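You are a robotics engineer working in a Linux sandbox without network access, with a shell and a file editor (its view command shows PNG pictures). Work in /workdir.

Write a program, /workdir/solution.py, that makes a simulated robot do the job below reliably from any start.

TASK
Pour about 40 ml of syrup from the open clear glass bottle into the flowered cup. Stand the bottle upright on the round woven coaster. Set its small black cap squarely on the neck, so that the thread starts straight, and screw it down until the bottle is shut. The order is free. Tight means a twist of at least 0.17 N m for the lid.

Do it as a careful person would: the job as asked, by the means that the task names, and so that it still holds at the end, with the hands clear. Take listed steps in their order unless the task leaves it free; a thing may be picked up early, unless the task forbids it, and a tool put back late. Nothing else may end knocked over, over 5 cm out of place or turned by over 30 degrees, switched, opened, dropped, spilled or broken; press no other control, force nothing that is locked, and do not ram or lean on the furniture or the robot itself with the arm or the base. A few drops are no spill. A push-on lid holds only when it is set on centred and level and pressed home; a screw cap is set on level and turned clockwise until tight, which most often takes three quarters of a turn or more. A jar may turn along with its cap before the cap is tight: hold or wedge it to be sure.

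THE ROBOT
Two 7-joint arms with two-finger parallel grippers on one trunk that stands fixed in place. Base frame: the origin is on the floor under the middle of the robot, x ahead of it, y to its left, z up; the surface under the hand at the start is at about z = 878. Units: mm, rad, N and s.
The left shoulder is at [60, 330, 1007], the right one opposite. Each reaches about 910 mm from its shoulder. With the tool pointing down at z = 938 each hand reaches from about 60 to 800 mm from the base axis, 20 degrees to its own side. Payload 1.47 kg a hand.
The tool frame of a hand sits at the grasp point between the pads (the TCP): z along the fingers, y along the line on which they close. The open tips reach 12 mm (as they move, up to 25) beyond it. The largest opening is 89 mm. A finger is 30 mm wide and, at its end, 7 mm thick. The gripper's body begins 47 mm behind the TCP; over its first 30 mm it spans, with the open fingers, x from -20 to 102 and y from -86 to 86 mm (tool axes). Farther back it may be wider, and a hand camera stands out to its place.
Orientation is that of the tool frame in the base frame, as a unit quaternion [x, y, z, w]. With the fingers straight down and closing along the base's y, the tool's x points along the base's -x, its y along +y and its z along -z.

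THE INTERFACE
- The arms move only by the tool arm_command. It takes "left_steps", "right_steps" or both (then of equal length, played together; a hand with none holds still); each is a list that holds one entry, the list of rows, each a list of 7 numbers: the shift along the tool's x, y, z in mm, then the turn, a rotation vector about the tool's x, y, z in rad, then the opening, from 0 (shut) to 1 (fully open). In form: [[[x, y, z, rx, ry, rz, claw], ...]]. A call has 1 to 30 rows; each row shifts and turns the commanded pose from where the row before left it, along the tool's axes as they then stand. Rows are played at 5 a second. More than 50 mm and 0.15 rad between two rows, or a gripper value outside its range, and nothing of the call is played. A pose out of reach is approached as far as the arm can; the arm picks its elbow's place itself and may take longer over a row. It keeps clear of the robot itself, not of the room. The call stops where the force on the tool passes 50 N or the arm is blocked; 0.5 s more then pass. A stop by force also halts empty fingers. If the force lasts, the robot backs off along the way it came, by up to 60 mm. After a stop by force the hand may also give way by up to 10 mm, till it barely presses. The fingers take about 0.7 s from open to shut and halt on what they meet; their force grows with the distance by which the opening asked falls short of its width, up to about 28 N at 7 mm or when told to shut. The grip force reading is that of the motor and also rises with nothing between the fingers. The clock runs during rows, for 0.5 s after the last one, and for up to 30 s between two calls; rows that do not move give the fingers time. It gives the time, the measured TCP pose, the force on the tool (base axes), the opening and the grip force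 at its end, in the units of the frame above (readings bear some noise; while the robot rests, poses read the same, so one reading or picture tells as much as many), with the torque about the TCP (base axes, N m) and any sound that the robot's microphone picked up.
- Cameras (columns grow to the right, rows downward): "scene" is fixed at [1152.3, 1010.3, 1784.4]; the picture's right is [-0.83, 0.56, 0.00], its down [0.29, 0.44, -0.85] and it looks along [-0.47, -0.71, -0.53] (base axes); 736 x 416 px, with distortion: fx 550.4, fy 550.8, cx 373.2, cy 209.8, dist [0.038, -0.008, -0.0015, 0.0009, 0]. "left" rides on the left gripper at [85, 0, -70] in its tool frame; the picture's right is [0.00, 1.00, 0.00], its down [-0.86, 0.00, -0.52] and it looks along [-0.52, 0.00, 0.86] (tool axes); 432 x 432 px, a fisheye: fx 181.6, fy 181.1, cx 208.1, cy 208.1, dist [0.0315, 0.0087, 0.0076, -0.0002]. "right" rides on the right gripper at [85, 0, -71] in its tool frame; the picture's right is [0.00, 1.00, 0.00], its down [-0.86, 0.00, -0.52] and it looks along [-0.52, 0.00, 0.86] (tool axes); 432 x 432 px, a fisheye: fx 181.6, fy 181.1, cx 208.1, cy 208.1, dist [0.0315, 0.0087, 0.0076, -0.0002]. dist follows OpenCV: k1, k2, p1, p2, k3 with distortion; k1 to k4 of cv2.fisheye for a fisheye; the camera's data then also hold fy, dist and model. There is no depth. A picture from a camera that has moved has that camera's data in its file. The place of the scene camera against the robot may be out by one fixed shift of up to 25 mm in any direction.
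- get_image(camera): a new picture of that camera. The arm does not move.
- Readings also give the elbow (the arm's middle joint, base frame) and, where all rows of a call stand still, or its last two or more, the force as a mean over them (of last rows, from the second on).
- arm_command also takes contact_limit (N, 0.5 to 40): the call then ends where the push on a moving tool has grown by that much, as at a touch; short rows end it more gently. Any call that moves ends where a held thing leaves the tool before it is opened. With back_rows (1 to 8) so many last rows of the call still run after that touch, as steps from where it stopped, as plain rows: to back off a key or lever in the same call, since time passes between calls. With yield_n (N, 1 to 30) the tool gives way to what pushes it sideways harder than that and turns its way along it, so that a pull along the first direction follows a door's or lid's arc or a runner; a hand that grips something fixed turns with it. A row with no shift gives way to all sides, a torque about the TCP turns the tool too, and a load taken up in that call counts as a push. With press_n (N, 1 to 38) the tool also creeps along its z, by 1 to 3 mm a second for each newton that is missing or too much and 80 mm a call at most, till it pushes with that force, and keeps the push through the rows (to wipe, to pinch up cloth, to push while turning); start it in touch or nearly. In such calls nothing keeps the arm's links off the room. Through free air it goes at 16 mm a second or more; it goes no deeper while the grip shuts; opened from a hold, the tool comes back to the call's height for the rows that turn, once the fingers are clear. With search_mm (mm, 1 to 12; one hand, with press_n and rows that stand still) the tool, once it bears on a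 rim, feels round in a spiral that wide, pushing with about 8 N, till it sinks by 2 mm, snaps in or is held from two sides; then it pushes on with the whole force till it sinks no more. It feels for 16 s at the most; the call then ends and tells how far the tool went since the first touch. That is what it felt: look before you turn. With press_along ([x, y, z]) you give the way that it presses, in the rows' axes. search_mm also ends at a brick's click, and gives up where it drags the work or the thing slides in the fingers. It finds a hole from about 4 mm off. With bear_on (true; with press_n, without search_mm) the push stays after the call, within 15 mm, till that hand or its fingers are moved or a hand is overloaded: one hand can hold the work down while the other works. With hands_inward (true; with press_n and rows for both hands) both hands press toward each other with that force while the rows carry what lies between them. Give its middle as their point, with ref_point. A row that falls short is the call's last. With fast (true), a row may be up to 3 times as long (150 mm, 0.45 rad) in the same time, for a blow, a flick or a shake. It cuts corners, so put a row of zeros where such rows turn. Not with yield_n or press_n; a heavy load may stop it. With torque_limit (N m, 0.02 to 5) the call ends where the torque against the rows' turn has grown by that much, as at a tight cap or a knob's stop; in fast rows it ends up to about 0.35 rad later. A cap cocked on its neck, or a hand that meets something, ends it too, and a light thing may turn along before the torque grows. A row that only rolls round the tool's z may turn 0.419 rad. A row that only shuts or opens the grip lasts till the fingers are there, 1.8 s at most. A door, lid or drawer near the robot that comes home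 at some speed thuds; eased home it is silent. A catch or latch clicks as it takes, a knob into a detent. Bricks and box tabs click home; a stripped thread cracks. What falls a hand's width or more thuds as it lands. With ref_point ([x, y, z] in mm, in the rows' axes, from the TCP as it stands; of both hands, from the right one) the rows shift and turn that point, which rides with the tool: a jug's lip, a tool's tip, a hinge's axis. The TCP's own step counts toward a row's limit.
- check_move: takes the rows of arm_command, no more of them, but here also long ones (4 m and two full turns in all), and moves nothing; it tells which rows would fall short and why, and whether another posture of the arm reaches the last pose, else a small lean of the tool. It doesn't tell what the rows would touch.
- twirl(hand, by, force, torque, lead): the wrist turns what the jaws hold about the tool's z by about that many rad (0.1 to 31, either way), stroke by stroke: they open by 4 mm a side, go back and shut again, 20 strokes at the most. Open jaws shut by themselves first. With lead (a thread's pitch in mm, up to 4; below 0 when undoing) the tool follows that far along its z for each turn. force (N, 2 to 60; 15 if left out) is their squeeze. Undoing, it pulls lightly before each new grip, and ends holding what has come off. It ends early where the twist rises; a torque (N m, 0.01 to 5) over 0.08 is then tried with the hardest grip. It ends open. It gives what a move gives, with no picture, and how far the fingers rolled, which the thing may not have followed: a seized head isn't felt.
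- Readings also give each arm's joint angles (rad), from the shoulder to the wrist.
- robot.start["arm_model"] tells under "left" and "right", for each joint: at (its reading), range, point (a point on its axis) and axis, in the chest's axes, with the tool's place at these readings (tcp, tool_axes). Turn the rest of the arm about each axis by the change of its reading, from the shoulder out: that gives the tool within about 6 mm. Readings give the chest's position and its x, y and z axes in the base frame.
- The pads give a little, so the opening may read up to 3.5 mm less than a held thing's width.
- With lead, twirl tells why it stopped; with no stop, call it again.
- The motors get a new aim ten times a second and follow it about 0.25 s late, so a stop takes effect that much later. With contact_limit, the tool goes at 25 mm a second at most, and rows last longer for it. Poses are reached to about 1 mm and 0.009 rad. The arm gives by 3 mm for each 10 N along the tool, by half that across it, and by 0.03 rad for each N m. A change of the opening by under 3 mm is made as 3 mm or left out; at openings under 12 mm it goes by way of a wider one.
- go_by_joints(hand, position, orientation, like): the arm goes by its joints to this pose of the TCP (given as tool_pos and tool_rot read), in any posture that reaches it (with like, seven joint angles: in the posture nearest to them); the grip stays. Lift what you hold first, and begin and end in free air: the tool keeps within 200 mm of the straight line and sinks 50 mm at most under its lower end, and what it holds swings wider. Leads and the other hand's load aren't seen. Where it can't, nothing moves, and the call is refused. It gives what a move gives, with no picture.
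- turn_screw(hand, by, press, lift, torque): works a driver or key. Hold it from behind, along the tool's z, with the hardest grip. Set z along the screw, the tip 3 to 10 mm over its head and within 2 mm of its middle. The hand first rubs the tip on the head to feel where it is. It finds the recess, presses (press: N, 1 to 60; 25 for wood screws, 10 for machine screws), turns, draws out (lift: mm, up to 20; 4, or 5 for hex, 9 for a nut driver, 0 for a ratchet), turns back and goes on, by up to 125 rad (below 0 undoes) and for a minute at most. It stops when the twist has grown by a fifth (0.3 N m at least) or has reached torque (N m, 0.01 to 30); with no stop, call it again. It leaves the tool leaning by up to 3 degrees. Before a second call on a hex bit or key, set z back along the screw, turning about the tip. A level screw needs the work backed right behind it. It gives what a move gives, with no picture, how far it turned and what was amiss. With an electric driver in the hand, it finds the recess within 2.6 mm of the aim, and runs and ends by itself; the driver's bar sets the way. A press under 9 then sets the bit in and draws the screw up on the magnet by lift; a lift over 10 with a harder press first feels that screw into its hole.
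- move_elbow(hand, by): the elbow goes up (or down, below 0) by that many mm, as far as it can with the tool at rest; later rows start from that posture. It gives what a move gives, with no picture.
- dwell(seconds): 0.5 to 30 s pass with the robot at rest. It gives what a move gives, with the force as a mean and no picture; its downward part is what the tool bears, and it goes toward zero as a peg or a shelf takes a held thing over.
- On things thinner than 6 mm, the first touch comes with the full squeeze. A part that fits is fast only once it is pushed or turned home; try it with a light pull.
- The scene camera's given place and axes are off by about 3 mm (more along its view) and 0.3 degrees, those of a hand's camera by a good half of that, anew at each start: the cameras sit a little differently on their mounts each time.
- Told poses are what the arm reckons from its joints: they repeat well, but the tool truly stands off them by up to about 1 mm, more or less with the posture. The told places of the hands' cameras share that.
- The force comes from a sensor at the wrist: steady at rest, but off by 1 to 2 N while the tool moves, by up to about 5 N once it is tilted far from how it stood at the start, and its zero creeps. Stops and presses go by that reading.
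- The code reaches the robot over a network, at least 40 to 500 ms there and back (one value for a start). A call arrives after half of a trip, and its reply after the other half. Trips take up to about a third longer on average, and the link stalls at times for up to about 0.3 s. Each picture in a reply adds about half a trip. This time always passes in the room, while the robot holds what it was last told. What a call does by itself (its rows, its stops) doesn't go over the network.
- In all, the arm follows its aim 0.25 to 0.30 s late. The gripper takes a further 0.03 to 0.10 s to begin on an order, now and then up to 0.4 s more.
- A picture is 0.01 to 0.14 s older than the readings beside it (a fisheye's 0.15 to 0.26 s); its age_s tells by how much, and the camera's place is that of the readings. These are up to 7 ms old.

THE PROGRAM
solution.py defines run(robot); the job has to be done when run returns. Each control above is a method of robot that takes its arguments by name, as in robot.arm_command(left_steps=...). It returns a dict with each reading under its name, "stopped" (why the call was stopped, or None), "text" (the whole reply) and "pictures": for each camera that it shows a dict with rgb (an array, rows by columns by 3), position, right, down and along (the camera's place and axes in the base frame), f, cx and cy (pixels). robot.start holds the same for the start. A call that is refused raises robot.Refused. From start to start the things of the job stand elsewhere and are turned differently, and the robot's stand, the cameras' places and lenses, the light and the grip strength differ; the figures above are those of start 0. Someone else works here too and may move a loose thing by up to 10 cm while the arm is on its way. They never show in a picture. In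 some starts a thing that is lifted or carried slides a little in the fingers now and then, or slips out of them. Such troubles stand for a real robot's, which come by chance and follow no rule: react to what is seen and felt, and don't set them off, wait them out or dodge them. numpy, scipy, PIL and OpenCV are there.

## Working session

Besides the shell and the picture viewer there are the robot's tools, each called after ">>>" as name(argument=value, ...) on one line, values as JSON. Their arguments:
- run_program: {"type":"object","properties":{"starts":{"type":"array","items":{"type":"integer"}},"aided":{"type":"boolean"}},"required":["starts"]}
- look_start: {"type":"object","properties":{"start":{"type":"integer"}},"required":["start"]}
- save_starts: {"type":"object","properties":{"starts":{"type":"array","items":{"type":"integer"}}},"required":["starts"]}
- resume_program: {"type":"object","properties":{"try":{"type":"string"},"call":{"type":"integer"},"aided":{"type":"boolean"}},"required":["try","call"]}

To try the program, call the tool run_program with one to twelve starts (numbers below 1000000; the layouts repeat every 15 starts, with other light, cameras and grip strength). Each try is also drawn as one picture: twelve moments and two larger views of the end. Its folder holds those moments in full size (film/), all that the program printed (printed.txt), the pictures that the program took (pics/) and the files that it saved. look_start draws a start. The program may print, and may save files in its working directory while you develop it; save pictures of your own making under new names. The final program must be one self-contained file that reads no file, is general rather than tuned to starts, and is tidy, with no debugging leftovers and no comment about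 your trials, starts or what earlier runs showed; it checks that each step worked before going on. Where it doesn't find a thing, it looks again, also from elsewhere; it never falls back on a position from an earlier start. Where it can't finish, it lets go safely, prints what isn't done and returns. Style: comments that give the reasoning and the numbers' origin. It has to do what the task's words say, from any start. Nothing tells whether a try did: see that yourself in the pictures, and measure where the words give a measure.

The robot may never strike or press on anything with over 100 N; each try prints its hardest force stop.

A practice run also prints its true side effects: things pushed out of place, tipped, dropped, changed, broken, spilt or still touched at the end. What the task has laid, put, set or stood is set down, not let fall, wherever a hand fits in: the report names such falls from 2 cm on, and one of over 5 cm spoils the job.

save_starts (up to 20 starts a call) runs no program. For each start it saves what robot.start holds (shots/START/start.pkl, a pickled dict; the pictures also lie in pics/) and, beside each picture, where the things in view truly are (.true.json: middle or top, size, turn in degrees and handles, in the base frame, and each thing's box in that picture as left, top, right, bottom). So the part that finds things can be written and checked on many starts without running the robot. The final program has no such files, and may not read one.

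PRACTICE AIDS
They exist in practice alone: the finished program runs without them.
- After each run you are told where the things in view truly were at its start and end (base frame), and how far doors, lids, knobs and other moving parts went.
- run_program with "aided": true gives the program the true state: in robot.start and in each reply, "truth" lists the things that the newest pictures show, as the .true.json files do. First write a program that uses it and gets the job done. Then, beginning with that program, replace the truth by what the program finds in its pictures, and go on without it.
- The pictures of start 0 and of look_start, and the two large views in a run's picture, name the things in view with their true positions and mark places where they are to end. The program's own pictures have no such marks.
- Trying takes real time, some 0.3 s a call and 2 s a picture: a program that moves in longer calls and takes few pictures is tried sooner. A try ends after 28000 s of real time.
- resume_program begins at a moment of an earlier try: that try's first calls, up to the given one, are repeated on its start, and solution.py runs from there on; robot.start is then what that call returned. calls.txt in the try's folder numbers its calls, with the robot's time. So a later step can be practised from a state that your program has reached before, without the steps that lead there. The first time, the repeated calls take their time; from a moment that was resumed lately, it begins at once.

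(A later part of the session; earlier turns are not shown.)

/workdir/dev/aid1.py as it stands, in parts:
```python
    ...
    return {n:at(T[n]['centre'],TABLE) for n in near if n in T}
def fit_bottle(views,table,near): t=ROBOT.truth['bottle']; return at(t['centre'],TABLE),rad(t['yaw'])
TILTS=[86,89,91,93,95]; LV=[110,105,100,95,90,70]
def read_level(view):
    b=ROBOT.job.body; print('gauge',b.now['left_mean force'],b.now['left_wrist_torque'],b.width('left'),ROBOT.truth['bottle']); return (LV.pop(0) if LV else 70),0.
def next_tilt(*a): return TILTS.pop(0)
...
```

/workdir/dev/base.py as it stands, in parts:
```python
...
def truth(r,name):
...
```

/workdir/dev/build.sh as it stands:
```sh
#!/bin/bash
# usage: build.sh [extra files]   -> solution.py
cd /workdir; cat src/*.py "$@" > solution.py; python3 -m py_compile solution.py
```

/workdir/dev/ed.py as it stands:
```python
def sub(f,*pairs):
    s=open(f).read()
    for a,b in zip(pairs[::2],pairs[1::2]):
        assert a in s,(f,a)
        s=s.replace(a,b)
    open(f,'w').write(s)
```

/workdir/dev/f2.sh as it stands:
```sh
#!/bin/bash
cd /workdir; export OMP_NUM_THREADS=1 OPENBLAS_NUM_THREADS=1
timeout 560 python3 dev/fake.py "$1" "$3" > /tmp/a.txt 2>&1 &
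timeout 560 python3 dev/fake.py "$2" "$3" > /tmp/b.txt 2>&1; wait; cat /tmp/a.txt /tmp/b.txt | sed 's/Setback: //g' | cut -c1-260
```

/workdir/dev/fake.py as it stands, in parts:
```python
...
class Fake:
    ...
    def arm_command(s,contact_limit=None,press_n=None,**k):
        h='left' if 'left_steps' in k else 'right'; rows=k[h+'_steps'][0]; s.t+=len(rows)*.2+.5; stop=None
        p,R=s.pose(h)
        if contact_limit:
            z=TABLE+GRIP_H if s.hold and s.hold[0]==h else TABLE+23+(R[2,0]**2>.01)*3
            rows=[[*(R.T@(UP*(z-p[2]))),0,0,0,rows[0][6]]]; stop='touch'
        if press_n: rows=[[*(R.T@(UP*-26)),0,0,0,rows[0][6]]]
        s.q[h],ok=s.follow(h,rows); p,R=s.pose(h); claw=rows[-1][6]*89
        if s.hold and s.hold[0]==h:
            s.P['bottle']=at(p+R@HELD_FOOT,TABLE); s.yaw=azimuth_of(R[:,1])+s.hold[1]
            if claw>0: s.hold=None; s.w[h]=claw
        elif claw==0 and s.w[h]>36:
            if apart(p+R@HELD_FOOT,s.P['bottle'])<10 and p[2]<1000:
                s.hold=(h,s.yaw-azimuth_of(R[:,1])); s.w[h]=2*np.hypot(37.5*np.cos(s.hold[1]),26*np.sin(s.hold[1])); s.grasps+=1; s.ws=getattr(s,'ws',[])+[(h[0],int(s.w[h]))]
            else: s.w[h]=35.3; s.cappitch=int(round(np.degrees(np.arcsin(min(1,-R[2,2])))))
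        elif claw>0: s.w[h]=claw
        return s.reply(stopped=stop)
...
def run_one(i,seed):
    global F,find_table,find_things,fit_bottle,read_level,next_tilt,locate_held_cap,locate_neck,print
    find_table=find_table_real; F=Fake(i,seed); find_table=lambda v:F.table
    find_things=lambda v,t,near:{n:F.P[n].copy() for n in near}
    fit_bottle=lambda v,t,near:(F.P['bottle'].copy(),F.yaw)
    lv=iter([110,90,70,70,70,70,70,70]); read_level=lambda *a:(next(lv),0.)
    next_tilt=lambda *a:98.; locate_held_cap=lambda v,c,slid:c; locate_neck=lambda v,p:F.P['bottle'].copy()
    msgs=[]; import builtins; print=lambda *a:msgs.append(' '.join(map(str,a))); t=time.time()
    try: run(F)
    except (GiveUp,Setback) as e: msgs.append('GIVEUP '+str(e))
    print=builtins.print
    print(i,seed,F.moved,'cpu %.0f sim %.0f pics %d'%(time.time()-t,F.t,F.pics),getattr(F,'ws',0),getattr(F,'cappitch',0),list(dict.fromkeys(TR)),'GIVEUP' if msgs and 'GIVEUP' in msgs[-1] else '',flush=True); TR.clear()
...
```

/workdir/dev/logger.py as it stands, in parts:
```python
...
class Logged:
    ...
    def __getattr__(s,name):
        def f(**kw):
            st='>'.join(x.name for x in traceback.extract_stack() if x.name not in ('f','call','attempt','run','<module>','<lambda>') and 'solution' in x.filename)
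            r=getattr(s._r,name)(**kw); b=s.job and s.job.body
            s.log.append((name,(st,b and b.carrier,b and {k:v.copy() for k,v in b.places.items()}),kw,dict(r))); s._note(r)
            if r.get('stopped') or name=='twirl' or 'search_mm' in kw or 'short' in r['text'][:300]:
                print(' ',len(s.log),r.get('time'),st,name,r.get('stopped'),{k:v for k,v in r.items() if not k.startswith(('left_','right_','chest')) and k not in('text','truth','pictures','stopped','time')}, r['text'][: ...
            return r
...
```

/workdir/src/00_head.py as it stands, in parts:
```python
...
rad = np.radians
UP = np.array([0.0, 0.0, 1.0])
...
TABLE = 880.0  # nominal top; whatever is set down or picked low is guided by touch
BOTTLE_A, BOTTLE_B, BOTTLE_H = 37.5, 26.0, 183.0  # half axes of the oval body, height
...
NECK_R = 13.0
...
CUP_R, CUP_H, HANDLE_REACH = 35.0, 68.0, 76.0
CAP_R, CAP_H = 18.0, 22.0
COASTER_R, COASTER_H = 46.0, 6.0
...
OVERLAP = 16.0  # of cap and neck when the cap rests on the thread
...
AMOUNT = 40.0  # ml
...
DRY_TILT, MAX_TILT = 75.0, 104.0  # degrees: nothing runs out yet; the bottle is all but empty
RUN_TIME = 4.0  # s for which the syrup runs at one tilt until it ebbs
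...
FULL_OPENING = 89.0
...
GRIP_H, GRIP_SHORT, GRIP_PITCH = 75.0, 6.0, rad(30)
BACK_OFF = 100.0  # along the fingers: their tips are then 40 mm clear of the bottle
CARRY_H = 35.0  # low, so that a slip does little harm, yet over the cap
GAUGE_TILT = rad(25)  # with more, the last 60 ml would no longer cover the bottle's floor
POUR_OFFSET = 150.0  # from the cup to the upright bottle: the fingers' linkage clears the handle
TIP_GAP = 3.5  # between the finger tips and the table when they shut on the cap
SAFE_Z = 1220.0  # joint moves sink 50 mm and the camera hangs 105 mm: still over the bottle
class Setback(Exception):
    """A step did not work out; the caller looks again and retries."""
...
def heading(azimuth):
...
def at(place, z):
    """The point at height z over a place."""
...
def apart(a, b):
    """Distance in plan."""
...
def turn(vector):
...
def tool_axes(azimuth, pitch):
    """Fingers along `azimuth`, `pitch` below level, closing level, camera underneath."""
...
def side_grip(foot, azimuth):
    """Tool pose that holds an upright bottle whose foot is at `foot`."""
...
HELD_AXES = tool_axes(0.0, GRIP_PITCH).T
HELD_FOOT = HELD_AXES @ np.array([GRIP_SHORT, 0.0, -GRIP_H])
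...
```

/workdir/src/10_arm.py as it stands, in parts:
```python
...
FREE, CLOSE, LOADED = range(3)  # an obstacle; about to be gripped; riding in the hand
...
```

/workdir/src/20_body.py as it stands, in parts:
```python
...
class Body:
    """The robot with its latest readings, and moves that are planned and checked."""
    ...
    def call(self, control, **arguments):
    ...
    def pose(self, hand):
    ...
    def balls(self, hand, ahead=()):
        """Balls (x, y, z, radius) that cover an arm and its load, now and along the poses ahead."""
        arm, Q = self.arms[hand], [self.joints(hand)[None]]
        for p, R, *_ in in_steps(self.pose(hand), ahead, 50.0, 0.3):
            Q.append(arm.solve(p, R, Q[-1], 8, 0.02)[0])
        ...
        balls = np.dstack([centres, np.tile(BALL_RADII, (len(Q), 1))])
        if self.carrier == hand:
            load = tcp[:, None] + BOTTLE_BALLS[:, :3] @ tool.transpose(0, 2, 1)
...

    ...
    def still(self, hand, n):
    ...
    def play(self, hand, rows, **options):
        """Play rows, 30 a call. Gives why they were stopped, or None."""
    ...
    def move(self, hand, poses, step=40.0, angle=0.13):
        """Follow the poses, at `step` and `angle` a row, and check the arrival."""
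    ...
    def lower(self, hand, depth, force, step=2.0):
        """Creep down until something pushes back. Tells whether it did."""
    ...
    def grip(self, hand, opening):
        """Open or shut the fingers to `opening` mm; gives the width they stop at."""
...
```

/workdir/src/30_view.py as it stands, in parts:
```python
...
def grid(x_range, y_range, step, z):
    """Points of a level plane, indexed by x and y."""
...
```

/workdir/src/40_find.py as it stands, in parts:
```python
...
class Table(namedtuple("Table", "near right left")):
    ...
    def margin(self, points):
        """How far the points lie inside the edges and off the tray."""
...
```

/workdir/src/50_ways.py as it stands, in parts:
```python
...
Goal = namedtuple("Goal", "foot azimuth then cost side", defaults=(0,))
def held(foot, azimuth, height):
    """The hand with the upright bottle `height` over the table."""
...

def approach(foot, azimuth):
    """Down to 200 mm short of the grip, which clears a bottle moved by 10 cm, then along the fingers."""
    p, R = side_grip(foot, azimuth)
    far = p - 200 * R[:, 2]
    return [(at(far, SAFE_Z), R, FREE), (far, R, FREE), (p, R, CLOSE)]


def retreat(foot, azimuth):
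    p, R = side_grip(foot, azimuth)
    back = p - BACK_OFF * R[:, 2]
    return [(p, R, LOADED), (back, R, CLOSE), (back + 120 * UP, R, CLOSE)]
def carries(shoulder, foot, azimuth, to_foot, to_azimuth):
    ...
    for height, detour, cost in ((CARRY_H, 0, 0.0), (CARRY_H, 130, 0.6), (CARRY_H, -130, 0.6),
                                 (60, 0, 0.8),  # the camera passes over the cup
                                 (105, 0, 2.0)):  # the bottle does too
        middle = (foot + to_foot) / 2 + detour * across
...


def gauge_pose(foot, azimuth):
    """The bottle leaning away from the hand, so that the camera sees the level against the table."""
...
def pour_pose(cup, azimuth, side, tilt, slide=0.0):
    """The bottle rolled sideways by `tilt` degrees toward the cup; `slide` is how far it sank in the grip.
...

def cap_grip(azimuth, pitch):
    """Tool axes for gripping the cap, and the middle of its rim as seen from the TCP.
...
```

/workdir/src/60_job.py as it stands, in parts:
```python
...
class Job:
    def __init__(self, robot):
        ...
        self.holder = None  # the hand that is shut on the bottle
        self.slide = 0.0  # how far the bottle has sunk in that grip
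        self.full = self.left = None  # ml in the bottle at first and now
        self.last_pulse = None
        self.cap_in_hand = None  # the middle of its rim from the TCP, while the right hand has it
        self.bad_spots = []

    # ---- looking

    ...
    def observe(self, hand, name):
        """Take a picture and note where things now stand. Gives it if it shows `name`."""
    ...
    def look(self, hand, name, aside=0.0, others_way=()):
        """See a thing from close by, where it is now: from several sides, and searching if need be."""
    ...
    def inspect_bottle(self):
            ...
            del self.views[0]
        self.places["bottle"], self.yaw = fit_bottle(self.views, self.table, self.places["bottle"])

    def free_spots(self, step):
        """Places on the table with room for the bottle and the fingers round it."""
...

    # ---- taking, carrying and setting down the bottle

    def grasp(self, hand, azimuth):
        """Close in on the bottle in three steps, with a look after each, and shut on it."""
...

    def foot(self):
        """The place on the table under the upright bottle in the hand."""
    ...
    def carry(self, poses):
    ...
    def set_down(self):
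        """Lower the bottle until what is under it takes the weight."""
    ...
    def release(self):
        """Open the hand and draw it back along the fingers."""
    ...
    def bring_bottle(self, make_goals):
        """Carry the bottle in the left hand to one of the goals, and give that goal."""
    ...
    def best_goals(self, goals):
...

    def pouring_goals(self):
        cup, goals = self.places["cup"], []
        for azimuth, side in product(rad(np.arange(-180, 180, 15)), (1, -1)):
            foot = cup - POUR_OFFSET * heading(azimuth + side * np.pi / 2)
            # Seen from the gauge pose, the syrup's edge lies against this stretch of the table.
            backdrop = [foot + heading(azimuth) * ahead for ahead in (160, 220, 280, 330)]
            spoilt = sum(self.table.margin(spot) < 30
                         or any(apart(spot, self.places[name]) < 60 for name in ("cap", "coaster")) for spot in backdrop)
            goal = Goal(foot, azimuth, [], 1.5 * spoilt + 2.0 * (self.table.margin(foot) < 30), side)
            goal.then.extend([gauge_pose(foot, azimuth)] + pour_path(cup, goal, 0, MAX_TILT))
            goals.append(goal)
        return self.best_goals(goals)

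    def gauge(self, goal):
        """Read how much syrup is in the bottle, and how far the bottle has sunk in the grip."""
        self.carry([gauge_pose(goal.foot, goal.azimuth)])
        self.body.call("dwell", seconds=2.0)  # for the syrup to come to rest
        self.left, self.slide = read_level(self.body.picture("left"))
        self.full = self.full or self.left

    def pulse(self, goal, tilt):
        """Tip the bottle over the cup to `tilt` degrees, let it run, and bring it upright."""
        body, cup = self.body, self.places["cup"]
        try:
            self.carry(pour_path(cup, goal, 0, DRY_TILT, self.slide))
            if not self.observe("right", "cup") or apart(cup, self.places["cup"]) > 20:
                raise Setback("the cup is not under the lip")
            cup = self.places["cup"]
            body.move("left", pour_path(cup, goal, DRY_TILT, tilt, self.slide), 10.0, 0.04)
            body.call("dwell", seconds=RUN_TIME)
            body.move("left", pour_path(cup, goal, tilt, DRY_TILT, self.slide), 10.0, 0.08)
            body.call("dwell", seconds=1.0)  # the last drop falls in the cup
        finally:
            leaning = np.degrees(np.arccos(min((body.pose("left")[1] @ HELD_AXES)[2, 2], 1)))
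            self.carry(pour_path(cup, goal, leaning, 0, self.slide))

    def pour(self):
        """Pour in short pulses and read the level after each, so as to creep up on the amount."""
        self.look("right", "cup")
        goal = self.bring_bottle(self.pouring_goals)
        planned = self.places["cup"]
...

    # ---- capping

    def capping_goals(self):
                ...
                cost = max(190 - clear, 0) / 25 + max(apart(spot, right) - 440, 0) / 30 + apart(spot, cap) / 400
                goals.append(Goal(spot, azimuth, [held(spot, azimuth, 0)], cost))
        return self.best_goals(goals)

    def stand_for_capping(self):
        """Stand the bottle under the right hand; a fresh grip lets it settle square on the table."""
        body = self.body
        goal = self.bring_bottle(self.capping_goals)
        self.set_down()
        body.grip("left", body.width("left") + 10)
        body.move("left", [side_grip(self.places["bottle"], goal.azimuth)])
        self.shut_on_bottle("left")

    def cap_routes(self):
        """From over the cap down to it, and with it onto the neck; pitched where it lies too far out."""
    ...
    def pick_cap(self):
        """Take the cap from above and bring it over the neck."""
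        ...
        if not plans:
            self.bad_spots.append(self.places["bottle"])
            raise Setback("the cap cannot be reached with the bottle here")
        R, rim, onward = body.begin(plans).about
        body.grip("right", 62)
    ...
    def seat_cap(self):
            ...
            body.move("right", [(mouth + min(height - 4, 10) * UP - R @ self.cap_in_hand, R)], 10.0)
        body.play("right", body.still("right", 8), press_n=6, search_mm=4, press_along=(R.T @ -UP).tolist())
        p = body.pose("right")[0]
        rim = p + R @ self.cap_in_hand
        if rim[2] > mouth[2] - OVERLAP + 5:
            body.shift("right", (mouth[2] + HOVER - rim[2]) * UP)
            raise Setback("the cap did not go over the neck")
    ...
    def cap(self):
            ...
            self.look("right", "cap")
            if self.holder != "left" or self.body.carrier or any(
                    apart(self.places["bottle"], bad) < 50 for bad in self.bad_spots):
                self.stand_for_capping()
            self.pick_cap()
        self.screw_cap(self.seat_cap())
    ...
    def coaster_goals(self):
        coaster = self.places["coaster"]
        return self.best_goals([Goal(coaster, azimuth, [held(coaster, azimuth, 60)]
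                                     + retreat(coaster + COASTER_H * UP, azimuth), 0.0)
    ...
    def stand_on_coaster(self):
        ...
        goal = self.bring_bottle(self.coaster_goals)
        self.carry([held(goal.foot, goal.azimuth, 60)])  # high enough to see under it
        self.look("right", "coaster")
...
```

View /workdir/pics/s.png

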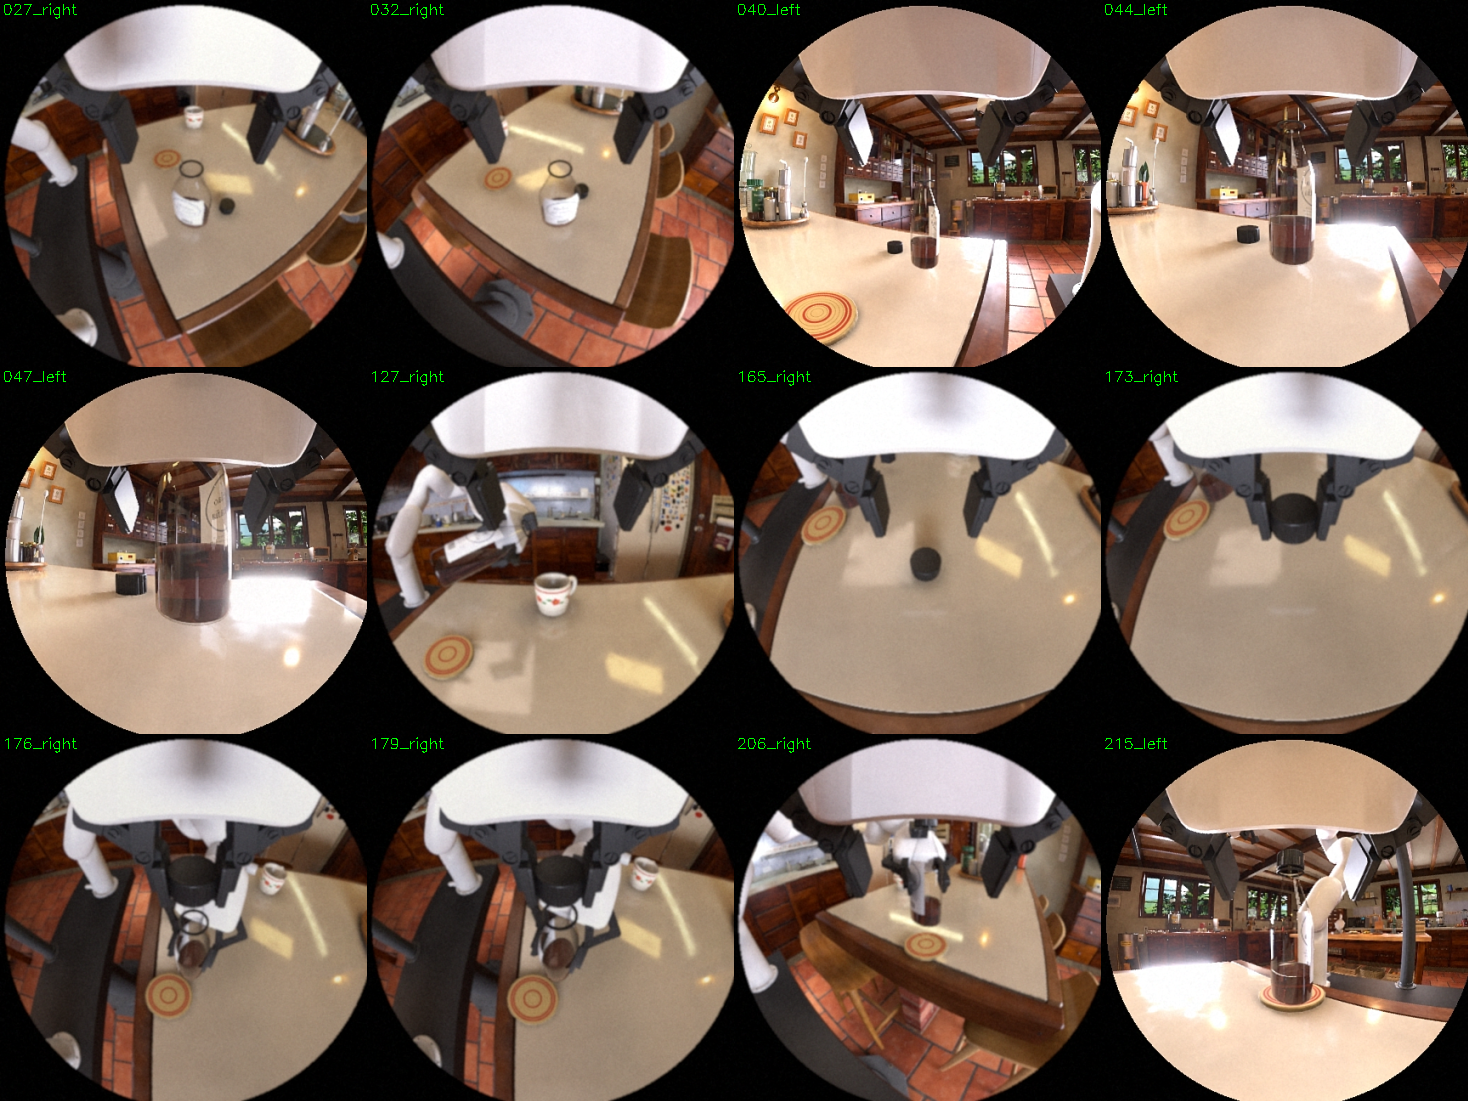

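```bash
cd /workdir && python3 - <<'E'
exec(open('dev/ed.py').read())
import re
sub('src/00_head.py','CARRY_H = 35.0  # low, so that a slip does little harm, yet over the cap\n','CARRY_H = 45.0  # low, so that a slip does little harm, yet with room to sag in the grip\n',
"GAUGE_TILT = rad(25)  # with more, the last 60 ml would no longer cover the bottle's floor\n",'')
sub('src/20_body.py','if self.carrier == hand:','if self.carrier == hand or ahead:')
s=open('src/50_ways.py').read()
a=s.index('def gauge_pose'); b=s.index('def cap_grip')
s=s[:a]+'''def pour_pose(cup, azimuth, side, tilt):
    """The bottle rolled sideways by `tilt` degrees toward the cup.

    The lip comes to 5 mm short of the cup's middle, as the stream arcs forward, and to
    27 mm over the rim. The gripper is 86 mm wide each way, so it rolls over high up,
    clear of the cup wherever that is, and only then comes down beside it."""
    toward = heading(azimuth + side * np.pi / 2)
    R = turn(np.cross(UP, toward) * rad(tilt)) @ tool_axes(azimuth, GRIP_PITCH)
    lip = R @ (HELD_FOOT + HELD_AXES @ [0, side * NECK_R, BOTTLE_H])
    aside = np.interp(tilt, (0, 45, 70), (POUR_OFFSET, POUR_OFFSET - 5, lip @ toward + 5))
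    height = np.interp(tilt, (0, 45, DRY_TILT, 88), (CARRY_H + GRIP_H, 160, 160, 122))
    place = cup - aside * toward - GRIP_SHORT * heading(azimuth)
    return at(place, TABLE + max(height, CUP_H + 27 - lip[2])), R, LOADED


def pour_path(cup, goal, start, end):
    return [pour_pose(cup, goal.azimuth, goal.side, tilt)
            for tilt in np.linspace(start, end, 2 + int(abs(end - start) // 15))]


'''+s[b:]
s=s.replace('''def approach(foot, azimuth):
    """Down to 200 mm short of the grip, which clears a bottle moved by 10 cm, then along the fingers."""
    p, R = side_grip(foot, azimuth)
    far = p - 200 * R[:, 2]
    return [(at(far, SAFE_Z), R, FREE), (far, R, FREE), (p, R, CLOSE)]
''','''def approach(foot, azimuth):
    """From high up to the grip, by way of two poses from which to look at the bottle.

    The first, 200 mm back, clears a bottle that was moved by 10 cm. The second is just
    short of it and pitched more, so that the camera sees the syrup against the table."""
    p, R = side_grip(foot, azimuth)
    far, near = p - 200 * R[:, 2], p - 60 * R[:, 2] + 10 * UP
    steep = tool_axes(azimuth, rad(45))
    return [(at(far, SAFE_Z), steep, FREE), (far, steep, FREE), (near, steep, CLOSE), (p, R, CLOSE)]
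''').replace('''                                 (60, 0, 0.8),  # the camera passes over the cup
                                 (105, 0, 2.0)):''','''                                 (65, 0, 0.8),  # the camera passes over the cup
                                 (110, 0, 2.0)):''')
open('src/50_ways.py','w').write(s)

s=open('src/60_job.py').read()
a=s.index('    def grasp(self'); b=s.index('    def foot(self')
s=s[:a]+'''    def close_in(self, hand, azimuth, stage):
        """Go to a pose of the approach and take the bottle's place afresh from there."""
        body, expected = self.body, self.places["bottle"]
        body.move(hand, [approach(expected, azimuth)[stage]], 30.0)
        view = self.observe(hand, "bottle")
        if not view or apart(expected, self.places["bottle"]) > 20:
            body.move(hand, [approach(expected, azimuth)[1]], 30.0)
            raise Setback("the bottle is not where it was")
        self.views.append(view)
        self.places["bottle"], self.yaw = fit_bottle(self.views, self.table, self.places["bottle"], self.yaw)

    def shut_on_bottle(self, hand, azimuth):
        self.body.move(hand, [side_grip(self.places["bottle"], azimuth)], 20.0)
        self.holder = hand
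        if not 2 * BOTTLE_B - 6 < self.body.grip(hand, 0) < 2 * BOTTLE_A + 4:
            self.release()
            raise Setback("the fingers did not shut on the bottle")

    def grasp(self, hand, azimuth):
        for stage in (1, 2):
            self.close_in(hand, azimuth, stage)
        self.shut_on_bottle(hand, azimuth)

    def regrip(self):
        """Let the standing bottle settle and grip it anew, which undoes any sag in the fingers."""
        azimuth = self.body.azimuth("left")
        self.holder, self.views, self.yaw = None, [], azimuth
        self.body.grip("left", FULL_OPENING)
        self.close_in("left", azimuth, 2)
        self.shut_on_bottle("left", azimuth)

'''+s[b:]
a=s.index('    def pouring_goals'); b=s.index('    # ---- capping')
s=s[:a]+'''    def pouring_goals(self):
        """Spots beside the cup where the bottle can stand, with bare table behind it to read the level against."""
        cup, goals = self.places["cup"], []
        for azimuth, side in product(rad(np.arange(-180, 180, 10)), (1, -1)):
            foot = cup - POUR_OFFSET * heading(azimuth + side * np.pi / 2)
            if self.is_bare(foot, 50):
                spoilt = sum(not self.is_bare(foot + heading(azimuth) * ahead, 22) for ahead in (90, 130, 170, 210))
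                goal = Goal(foot, azimuth, [], 2.5 * spoilt, side)
                goal.then.extend(approach(foot, azimuth)[2:] + pour_path(cup, goal, 0, MAX_TILT))
                goals.append(goal)
        return self.best_goals(goals)

    def pulse(self, goal, tilt):
        """Tip the bottle over the cup to `tilt` degrees, let it run, and bring it upright."""
        body, cup = self.body, self.places["cup"]
        try:
            self.carry(pour_path(cup, goal, 0, DRY_TILT))
            if not self.observe("right", "cup") or apart(cup, self.places["cup"]) > 20:
                raise Setback("the cup is not under the lip")
            cup = self.places["cup"]
            body.move("left", pour_path(cup, goal, DRY_TILT, tilt), 10.0, 0.04)
            body.call("dwell", seconds=RUN_TIME)
            body.move("left", pour_path(cup, goal, tilt, DRY_TILT), 10.0, 0.08)  # the last drop falls meanwhile
        finally:
            leaning = np.degrees(np.arccos(min((body.pose("left")[1] @ HELD_AXES)[2, 2], 1)))
            self.carry(pour_path(cup, goal, leaning, 0))

    def pour(self):
        """Pour in short pulses and read the level after each, so as to creep up on the amount."""
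        self.look("right", "cup")
        goal = self.bring_bottle(self.pouring_goals)
        planned = self.places["cup"]
        self.set_down()
        self.look("right", "cup", others_way=goal.then)
        if apart(planned, self.places["cup"]) > 15:
            raise Setback("the cup has been moved")
        for _ in range(8):
            self.regrip()
            self.left = read_level(self.views[-1], self.places["bottle"], self.yaw)
            self.full = self.full or self.left
            missing = AMOUNT - (self.full - self.left)
            if missing < 3:
                return
            self.last_pulse = next_tilt(self.left, missing, self.last_pulse)
            self.pulse(goal, self.last_pulse)
            self.set_down()
        raise Setback("the syrup does not run")

'''+s[b:]
a=s.index('    def free_spots'); b=s.index('    # ---- taking, carrying')
s=s[:a]+'''    def is_bare(self, spot, radius):
        """Whether there is nothing but table within `radius` of a spot."""
        sizes = {"cup": HANDLE_REACH, "cap": CAP_R, "coaster": COASTER_R}
        return self.table.margin(spot) > radius and all(
            apart(spot, self.places[name]) > radius + sizes[name] for name in sizes if name in self.places)

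    def free_spots(self, step):
        """Places on the table with room for the bottle and the fingers round it."""
        return [spot for spot in grid((340, 820), (-480, 480), step, TABLE).reshape(-1, 3) if self.is_bare(spot, 55)]

'''+s[b:]
a=s.index('    def stand_for_capping'); b=s.index('    def cap_routes')
s=s[:a]+s[b:]
s=s.replace('''                self.stand_for_capping()
''','''                self.bring_bottle(self.capping_goals)
                self.set_down()
                self.regrip()
''').replace("if self.holder != \"left\" or self.body.carrier or any(\n                    apart(self.places[\"bottle\"], bad) < 50 for bad in self.bad_spots):","if not self.ready_for_cap:").replace('''                self.regrip()
            self.pick_cap()''','''                self.regrip()
                self.ready_for_cap = True
            self.pick_cap()''').replace('''            self.bad_spots.append(self.places["bottle"])
''','''            self.bad_spots.append(self.places["bottle"])
            self.ready_for_cap = False
''').replace("        self.slide = 0.0  # how far the bottle has sunk in that grip\n","").replace("        self.bad_spots = []\n","        self.bad_spots = []\n        self.ready_for_cap = False\n")
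s=s.replace('''fit_bottle(self.views, self.table, self.places["bottle"])''','''fit_bottle(self.views, self.table, self.places["bottle"], None)''')
s=s.replace('''        body.play("right", body.still("right", 8), press_n=6, search_mm=4, press_along=(R.T @ -UP).tolist())
        p = body.pose("right")[0]
        rim = p + R @ self.cap_in_hand
        if rim[2] > mouth[2] - OVERLAP + 5:
''','''
        def rim():
            return body.pose("right")[0] + R @ self.cap_in_hand

        body.lower("right", rim()[2] - mouth[2] + OVERLAP + 8, 3.0)
        if rim()[2] > mouth[2] - OVERLAP + 6:  # it sits on the lip: feel for the way in
            body.play("right", body.still("right", 8), press_n=6, search_mm=5, press_along=(R.T @ -UP).tolist())
        rim = rim()
        if rim[2] > mouth[2] - OVERLAP + 6:
''').replace("held(coaster, azimuth, 60)]","held(coaster, azimuth, 65)]").replace("held(goal.foot, goal.azimuth, 60)","held(goal.foot, goal.azimuth, 65)")
open('src/60_job.py','w').write(s)
sub('dev/fake.py','fit_bottle=lambda v,t,near:','fit_bottle=lambda v,t,near,y:',"z=TABLE+GRIP_H if s.hold and s.hold[0]==h else TABLE+23+(R[2,0]**2>.01)*3","z=TABLE+GRIP_H if s.hold and s.hold[0]==h else (TABLE+23+(R[2,0]**2>.01)*3 if p[2]<1000 else TABLE+183-16+26)")
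sub('dev/aid1.py','def fit_bottle(views,table,near)','def fit_bottle(views,table,near,y)','def read_level(view):','def read_level(view,*a):',"b.now['left_mean force'],b.now['left_wrist_torque'],","",'TILTS=[86,89,91,93,95]; LV=[110,105,100,95,90,70]','TILTS=[87,89,90.5,92,93.5,95]; LV=[110,105,100,95,90,85,70]')
E
cat >> dev/aid1.py <<'E'
_bc=Body.call
def _call(self,control,**kw):
    if control=='dwell' and kw['seconds']==RUN_TIME and os.environ.get('X','1'):
        out=[]
        for k in range(4):
            r=_bc(self,'dwell',seconds=0.7); out.append(r['left_mean force'][2])
            if k==0: self.robot.get_image(camera='right')
        print('flow',r['time'],out,ROBOT.truth['bottle']['tilt'],ROBOT.truth['bottle']['centre']); return r
    return _bc(self,control,**kw)
Body.call=_call
E
dev/f2.sh 'range(0,15,2)' 'range(1,15,2)' '[0]'; dev/build.sh dev/logger.py dev/aid1.py
```

```text
Traceback (most recent call last):
  File "/workdir/dev/fake.py", line 84, in <module>
    for i in eval(sys.argv[1]): run_one(i,seed)
                                ~~~~~~~^^^^^^^^
  File "/workdir/dev/fake.py", line 78, in run_one
    try: run(F)
         ~~~^^^
  File "src/60_job.py", line 457, in run
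    job.attempt(step)
    ~~~~~~~~~~~^^^^^^
  File "src/60_job.py", line 447, in attempt
    return step()
  File "src/60_job.py", line 283, in pour
    missing = AMOUNT - (self.full - self.left)
                        ~~~~~~~~~~^~~~~~~~~~~
TypeError: unsupported operand type(s) for -: 'tuple' and 'tuple'
Traceback (most recent call last):
  File "/workdir/dev/fake.py", line 84, in <module>
    for i in eval(sys.argv[1]): run_one(i,seed)
                                ~~~~~~~^^^^^^^^
  File "/workdir/dev/fake.py", line 78, in run_one
    try: run(F)
         ~~~^^^
  File "src/60_job.py", line 457, in run
    job.attempt(step)
    ~~~~~~~~~~~^^^^^^
  File "src/60_job.py", line 447, in attempt
    return step()
  File "src/60_job.py", line 283, in pour
    missing = AMOUNT - (self.full - self.left)
                        ~~~~~~~~~~^~~~~~~~~~~
TypeError: unsupported operand type(s) for -: 'tuple' and 'tuple'
```

```bash
cd /workdir && sed -i 's/read_level=lambda \*a:(next(lv),0.)/read_level=lambda *a:next(lv)/' dev/fake.py && sed -i 's/return (LV.pop(0) if LV else 70),0\./return (LV.pop(0) if LV else 70)/' dev/aid1.py && dev/f2.sh 'range(0,15,2)' 'range(1,15,2)' '[0]'; dev/build.sh dev/logger.py dev/aid1.py
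```

```text
0 0 None cpu 14 sim 266 pics 23 [('l', 52), ('l', 52), ('l', 52), ('l', 52), ('l', 52)] 90 [] 
2 0 None cpu 27 sim 280 pics 27 [('r', 53), ('l', 52), ('l', 52), ('l', 52), ('l', 52), ('l', 52)] 90 [] 
4 0 None cpu 28 sim 303 pics 27 [('l', 73), ('l', 52), ('l', 52), ('l', 52), ('l', 52), ('l', 52)] 90 [] 
6 0 None cpu 14 sim 241 pics 23 [('l', 52), ('l', 52), ('l', 52), ('l', 52), ('l', 52)] 90 [] 
8 0 None cpu 28 sim 292 pics 27 [('r', 64), ('l', 52), ('l', 52), ('l', 52), ('l', 52), ('l', 52)] 75 [] 
10 0 None cpu 30 sim 287 pics 27 [('r', 52), ('l', 52), ('l', 52), ('l', 52), ('l', 52), ('l', 52)] 90 [] 
12 0 None cpu 27 sim 291 pics 27 [('r', 53), ('l', 52), ('l', 52), ('l', 52), ('l', 52), ('l', 52)] 90 [] 
14 0 None cpu 30 sim 293 pics 27 [('r', 53), ('l', 52), ('l', 52), ('l', 52), ('l', 52), ('l', 52)] 90 [] 
1 0 None cpu 20 sim 291 pics 28 [('l', 52), ('l', 52), ('l', 52), ('l', 52), ('l', 52), ('l', 52)] 90 ['cap>regrip>close_in>move'] 
3 0 None cpu 29 sim 299 pics 27 [('r', 52), ('l', 52), ('l', 52), ('l', 52), ('l', 52), ('l', 52)] 90 [] 
5 0 None cpu 29 sim 291 pics 27 [('r', 58), ('l', 52), ('l', 52), ('l', 52), ('l', 52), ('l', 52)] 90 [] 
7 0 None cpu 32 sim 283 pics 27 [('r', 52), ('l', 52), ('l', 52), ('l', 52), ('l', 52), ('l', 52)] 90 [] 
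9 0 None cpu 28 sim 303 pics 27 [('r', 64), ('l', 52), ('l', 52), ('l', 52), ('l', 52), ('l', 52)] 90 [] 
11 0 None cpu 13 sim 270 pics 23 [('l', 52), ('l', 52), ('l', 52), ('l', 52), ('l', 52)] 90 [] 
13 0 None cpu 13 sim 248 pics 23 [('l', 52), ('l', 52), ('l', 52), ('l', 52), ('l', 52)] 90 [] 
```

```bash
cd /workdir && python3 - <<'E'
exec(open('dev/ed.py').read())
sub('src/60_job.py','goals.append(Goal(spot, azimuth, [held(spot, azimuth, 0)], cost))','goals.append(Goal(spot, azimuth, [held(spot, azimuth, 0)] + approach(spot, azimuth)[2:], cost))',
'goal.then.extend(approach(foot, azimuth)[2:] + pour_path(cup, goal, 0, MAX_TILT))','goal.then.extend([held(foot, azimuth, 0)] + approach(foot, azimuth)[2:] + pour_path(cup, goal, 0, MAX_TILT))')
sub('dev/logger.py',"if r.get('stopped') or name=='twirl' or","if (r.get('stopped') and 'contact_limit' not in kw) or name=='twirl' or","if not k.startswith(('left_','right_','chest'))","if not k.startswith(('left','right','chest','stopped'))")
E
dev/build.sh dev/logger.py dev/aid1.py
```

```text
(no output)
```

>>> run_program(starts=[1,13], aided=true)

```text
start 1: the program ran to its end; ended at 499 s after 288 calls; force stops 0; side effects: none; picture: runs/010_start1/film.png
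truly, at the start (base frame, mm): syrup bottle middle [497.0, -187.0, 971.0], turned -42.0 degrees; floral cup middle [685.0, -104.0, 914.0], turned 57.0 degrees; woven coaster middle [415.0, 110.0, 883.0], turned -76.0 degrees; lid middle [580.0, -200.0, 891.0], turned -90.0 degrees
truly, at the end (base frame, mm): syrup bottle middle [449.0, -95.0, 971.0], turned -27.0 degrees; floral cup middle [685.0, -104.0, 914.0], turned 57.0 degrees; woven coaster middle [415.0, 110.0, 883.0], turned -76.0 degrees; lid middle [449.0, -95.0, 1058.0], turned -91.0 degrees
truly, parts that move: salt mill top turns from 0 (shut) to 360 (open) degrees: 0 at the start, 0 to 0 on the way, 0 at the end
w': 1.0, 'tilt': 0, 'foot_top_z': [880.0, 1063.0]}
flow 167.0 [-2.23, -2.2, -2.16, -2.21] 90 [702.0, -3.0, 1003.0]
gauge 51.7 {'name': 'syrup bottle', 'centre': [713.0, 47.0, 971.0], 'size': [75.0, 52.0, 183.0], 'yaw': 1.0, 'tilt': 0, 'foot_top_z': [880.0, 1063.0]}
flow 202.3 [-2.06, -2.01, -1.99, -2.01] 92 [703.0, -8.0, 1002.0]
gauge 51.7 {'name': 'syrup bottle', 'centre': [713.0, 46.0, 972.0], 'size': [75.0, 52.0, 183.0], 'yaw': 2.0, 'tilt': 0, 'foot_top_z': [880.0, 1063.0]}
flow 239.2 [-2.51, -2.5, -2.49, -2.49] 94 [697.0, -5.0, 1002.0]
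gauge 51.7 {'name': 'syrup bottle', 'centre': [708.0, 46.0, 971.0], 'size': [75.0, 52.0, 183.0], 'yaw': 1.0, 'tilt': 0, 'foot_top_z': [880.0, 1063.0]}
flow 273.6 [-2.23, -2.15, -2.1, -2.08] 95 [702.0, -9.0, 1001.0]
gauge 51.7 {'name': 'syrup bottle', 'centre': [713.0, 46.0, 972.0], 'size': [75.0, 52.0, 183.0], 'yaw': 1.0, 'tilt': 0, 'foot_top_z': [880.0, 1063.0]}
held cap [ 0.   0.  26.5] [ 0.   -1.89 22.99] {'name': 'lid', 'centre': [580.0, -198.0, 954.0], 'size': [36.0, 36.0, 22.0], 'yaw': -90.0, 'tilt': 0, 'foot_top_z': [942.0, 965.0]}
held cap [ 0.    0.   22.99] [-0.3  -1.36 23.51] {'name': 'lid', 'centre': [449.0, -95.0, 1107.0], 'size': [36.0, 36.0, 22.0], 'yaw': -90.0, 'tilt': 0, 'foot_top_z': [1096.0, 1118.0]}
neck [449. -96. 880.] {'name': 'syrup bottle', 'centre': [450.0, -95.0, 972.0], 'size': [75.0, 52.0, 183.0], 'yaw': -26.0, 'tilt': 0, 'foot_top_z': [880.0, 1063.0]}
held cap [ 0.    0.   22.99] [-0.8  -0.85 23.5 ] {'name': 'lid', 'centre': [449.0, -94.0, 1084.0], 'size': [36.0, 36.0, 22.0], 'yaw': -90.0, 'tilt': 0, 'foot_top_z': [1073.0, 1095.0]}
neck [449. -96. 880.] {'name': 'syrup bottle', 'centre': [450.0, -95.0, 972.0], 'size': [75.0, 52.0, 183.0], 'yaw': -26.0, 'tilt': 0, 'foot_top_z': [880.0, 1063.0]}
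  203 375.2 cap>seat_cap>play>_call arm_command None {'the right tool went since the first touch': [4.2, -1.3, 0.5]} 
Setback: the right hand did not arrive (out of reach).
Setback: the cap cannot be reached with the bottle here.
Setback: no clear way for the arm.
Setback: no clear way for the arm.
Setback: no clear way for the arm.
Setback: no clear way for the arm.
Traceback (most recent call last):
  File "solution.py", line 1172, in run
    try: _run(robot)
         ~~~~^^^^^^^
  File "solution.py", line 1143, in run
    job.attempt(step)
    ~~~~~~~~~~~^^^^^^
  File "solution.py", line 1136, in attempt
    raise GiveUp("too many setbacks")
<run_path>.GiveUp: too many setbacks
calls 288 time 498.8

start 13: the program ran to its end; ended at 431 s after 234 calls; force stops 0; side effects: spilled 5 ml or g; something was spilt; picture: runs/010_start13/film.png
truly, at the start (base frame, mm): syrup bottle middle [681.0, -244.0, 971.0], turned 3.0 degrees; floral cup middle [575.0, 231.0, 914.0], turned -121.0 degrees; woven coaster middle [411.0, -164.0, 883.0], turned 100.0 degrees; lid middle [580.0, -150.0, 891.0], turned -90.0 degrees
truly, at the end (base frame, mm): syrup bottle middle [409.0, -163.0, 977.0], turned -46.0 degrees; floral cup middle [575.0, 231.0, 914.0], turned -121.0 degrees; woven coaster middle [411.0, -164.0, 883.0], turned 100.0 degrees; lid middle [409.0, -163.0, 1061.0], turned -4.0 degrees
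 {'name': 'syrup bottle', 'centre': [650.0, 101.0, 972.0], 'size': [75.0, 52.0, 183.0], 'yaw': 40.0, 'tilt': 0, 'foot_top_z': [880.0, 1063.0]}
flow 101.5 [-11.49, -11.5, -11.5, -11.5] 87 [626.0, 140.0, 1005.0]
gauge 51.5 {'name': 'syrup bottle', 'centre': [652.0, 102.0, 971.0], 'size': [75.0, 52.0, 183.0], 'yaw': 40.0, 'tilt': 0, 'foot_top_z': [880.0, 1063.0]}
flow 135.5 [-11.52, -11.51, -11.51, -11.52] 89 [624.0, 147.0, 1002.0]
gauge 51.5 {'name': 'syrup bottle', 'centre': [650.0, 100.0, 972.0], 'size': [75.0, 52.0, 183.0], 'yaw': 40.0, 'tilt': 0, 'foot_top_z': [880.0, 1063.0]}
flow 170.8 [-12.01, -12.0, -12.01, -12.01] 91 [643.0, 115.0, 1002.0]
gauge 51.5 {'name': 'syrup bottle', 'centre': [652.0, 102.0, 971.0], 'size': [75.0, 52.0, 183.0], 'yaw': 41.0, 'tilt': 0, 'foot_top_z': [880.0, 1063.0]}
flow 202.0 [-12.01, -12.02, -11.99, -11.98] 91 [622.0, 148.0, 1001.0]
gauge 51.5 {'name': 'syrup bottle', 'centre': [651.0, 102.0, 971.0], 'size': [75.0, 52.0, 183.0], 'yaw': 40.0, 'tilt': 0, 'foot_top_z': [880.0, 1063.0]}
flow 237.7 [-11.95, -11.94, -11.95, -11.95] 94 [643.0, 117.0, 1003.0]
gauge 51.5 {'name': 'syrup bottle', 'centre': [651.0, 104.0, 971.0], 'size': [75.0, 52.0, 183.0], 'yaw': 41.0, 'tilt': 0, 'foot_top_z': [880.0, 1063.0]}
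flow 269.2 [-11.97, -11.95, -11.93, -11.92] 94 [642.0, 120.0, 1004.0]
gauge 51.5 {'name': 'syrup bottle', 'centre': [653.0, 104.0, 971.0], 'size': [75.0, 52.0, 183.0], 'yaw': 41.0, 'tilt': 0, 'foot_top_z': [880.0, 1063.0]}
held cap [ 0.   0.  26.5] [ 0.64  0.55 25.4 ] {'name': 'lid', 'centre': [580.0, -151.0, 951.0], 'size': [36.0, 36.0, 22.0], 'yaw': -91.0, 'tilt': 0, 'foot_top_z': [940.0, 962.0]}
held cap [ 0.   0.  26.5] [ 0.99 -0.44 22.7 ] {'name': 'lid', 'centre': [446.0, -56.0, 1108.0], 'size': [36.0, 36.0, 22.0], 'yaw': -87.0, 'tilt': 0, 'foot_top_z': [1097.0, 1119.0]}
neck [445. -55. 880.] {'name': 'syrup bottle', 'centre': [445.0, -55.0, 971.0], 'size': [75.0, 52.0, 183.0], 'yaw': -31.0, 'tilt': 0, 'foot_top_z': [880.0, 1063.0]}
held cap [ 0.   0.  22.7] [ 1.03 -0.3  23.1 ] {'name': 'lid', 'centre': [446.0, -56.0, 1084.0], 'size': [36.0, 36.0, 22.0], 'yaw': -87.0, 'tilt': 0, 'foot_top_z': [1073.0, 1095.0]}
neck [445. -55. 880.] {'name': 'syrup bottle', 'centre': [445.0, -55.0, 971.0], 'size': [75.0, 52.0, 183.0], 'yaw': -31.0, 'tilt': 0, 'foot_top_z': [880.0, 1063.0]}
  205 384.3 cap>screw_cap>_call twirl the twist at the wrist rose to the torque asked for {'fingers rolled': 4.241, 'strokes': 4} 
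calls 234 time 430.7
```

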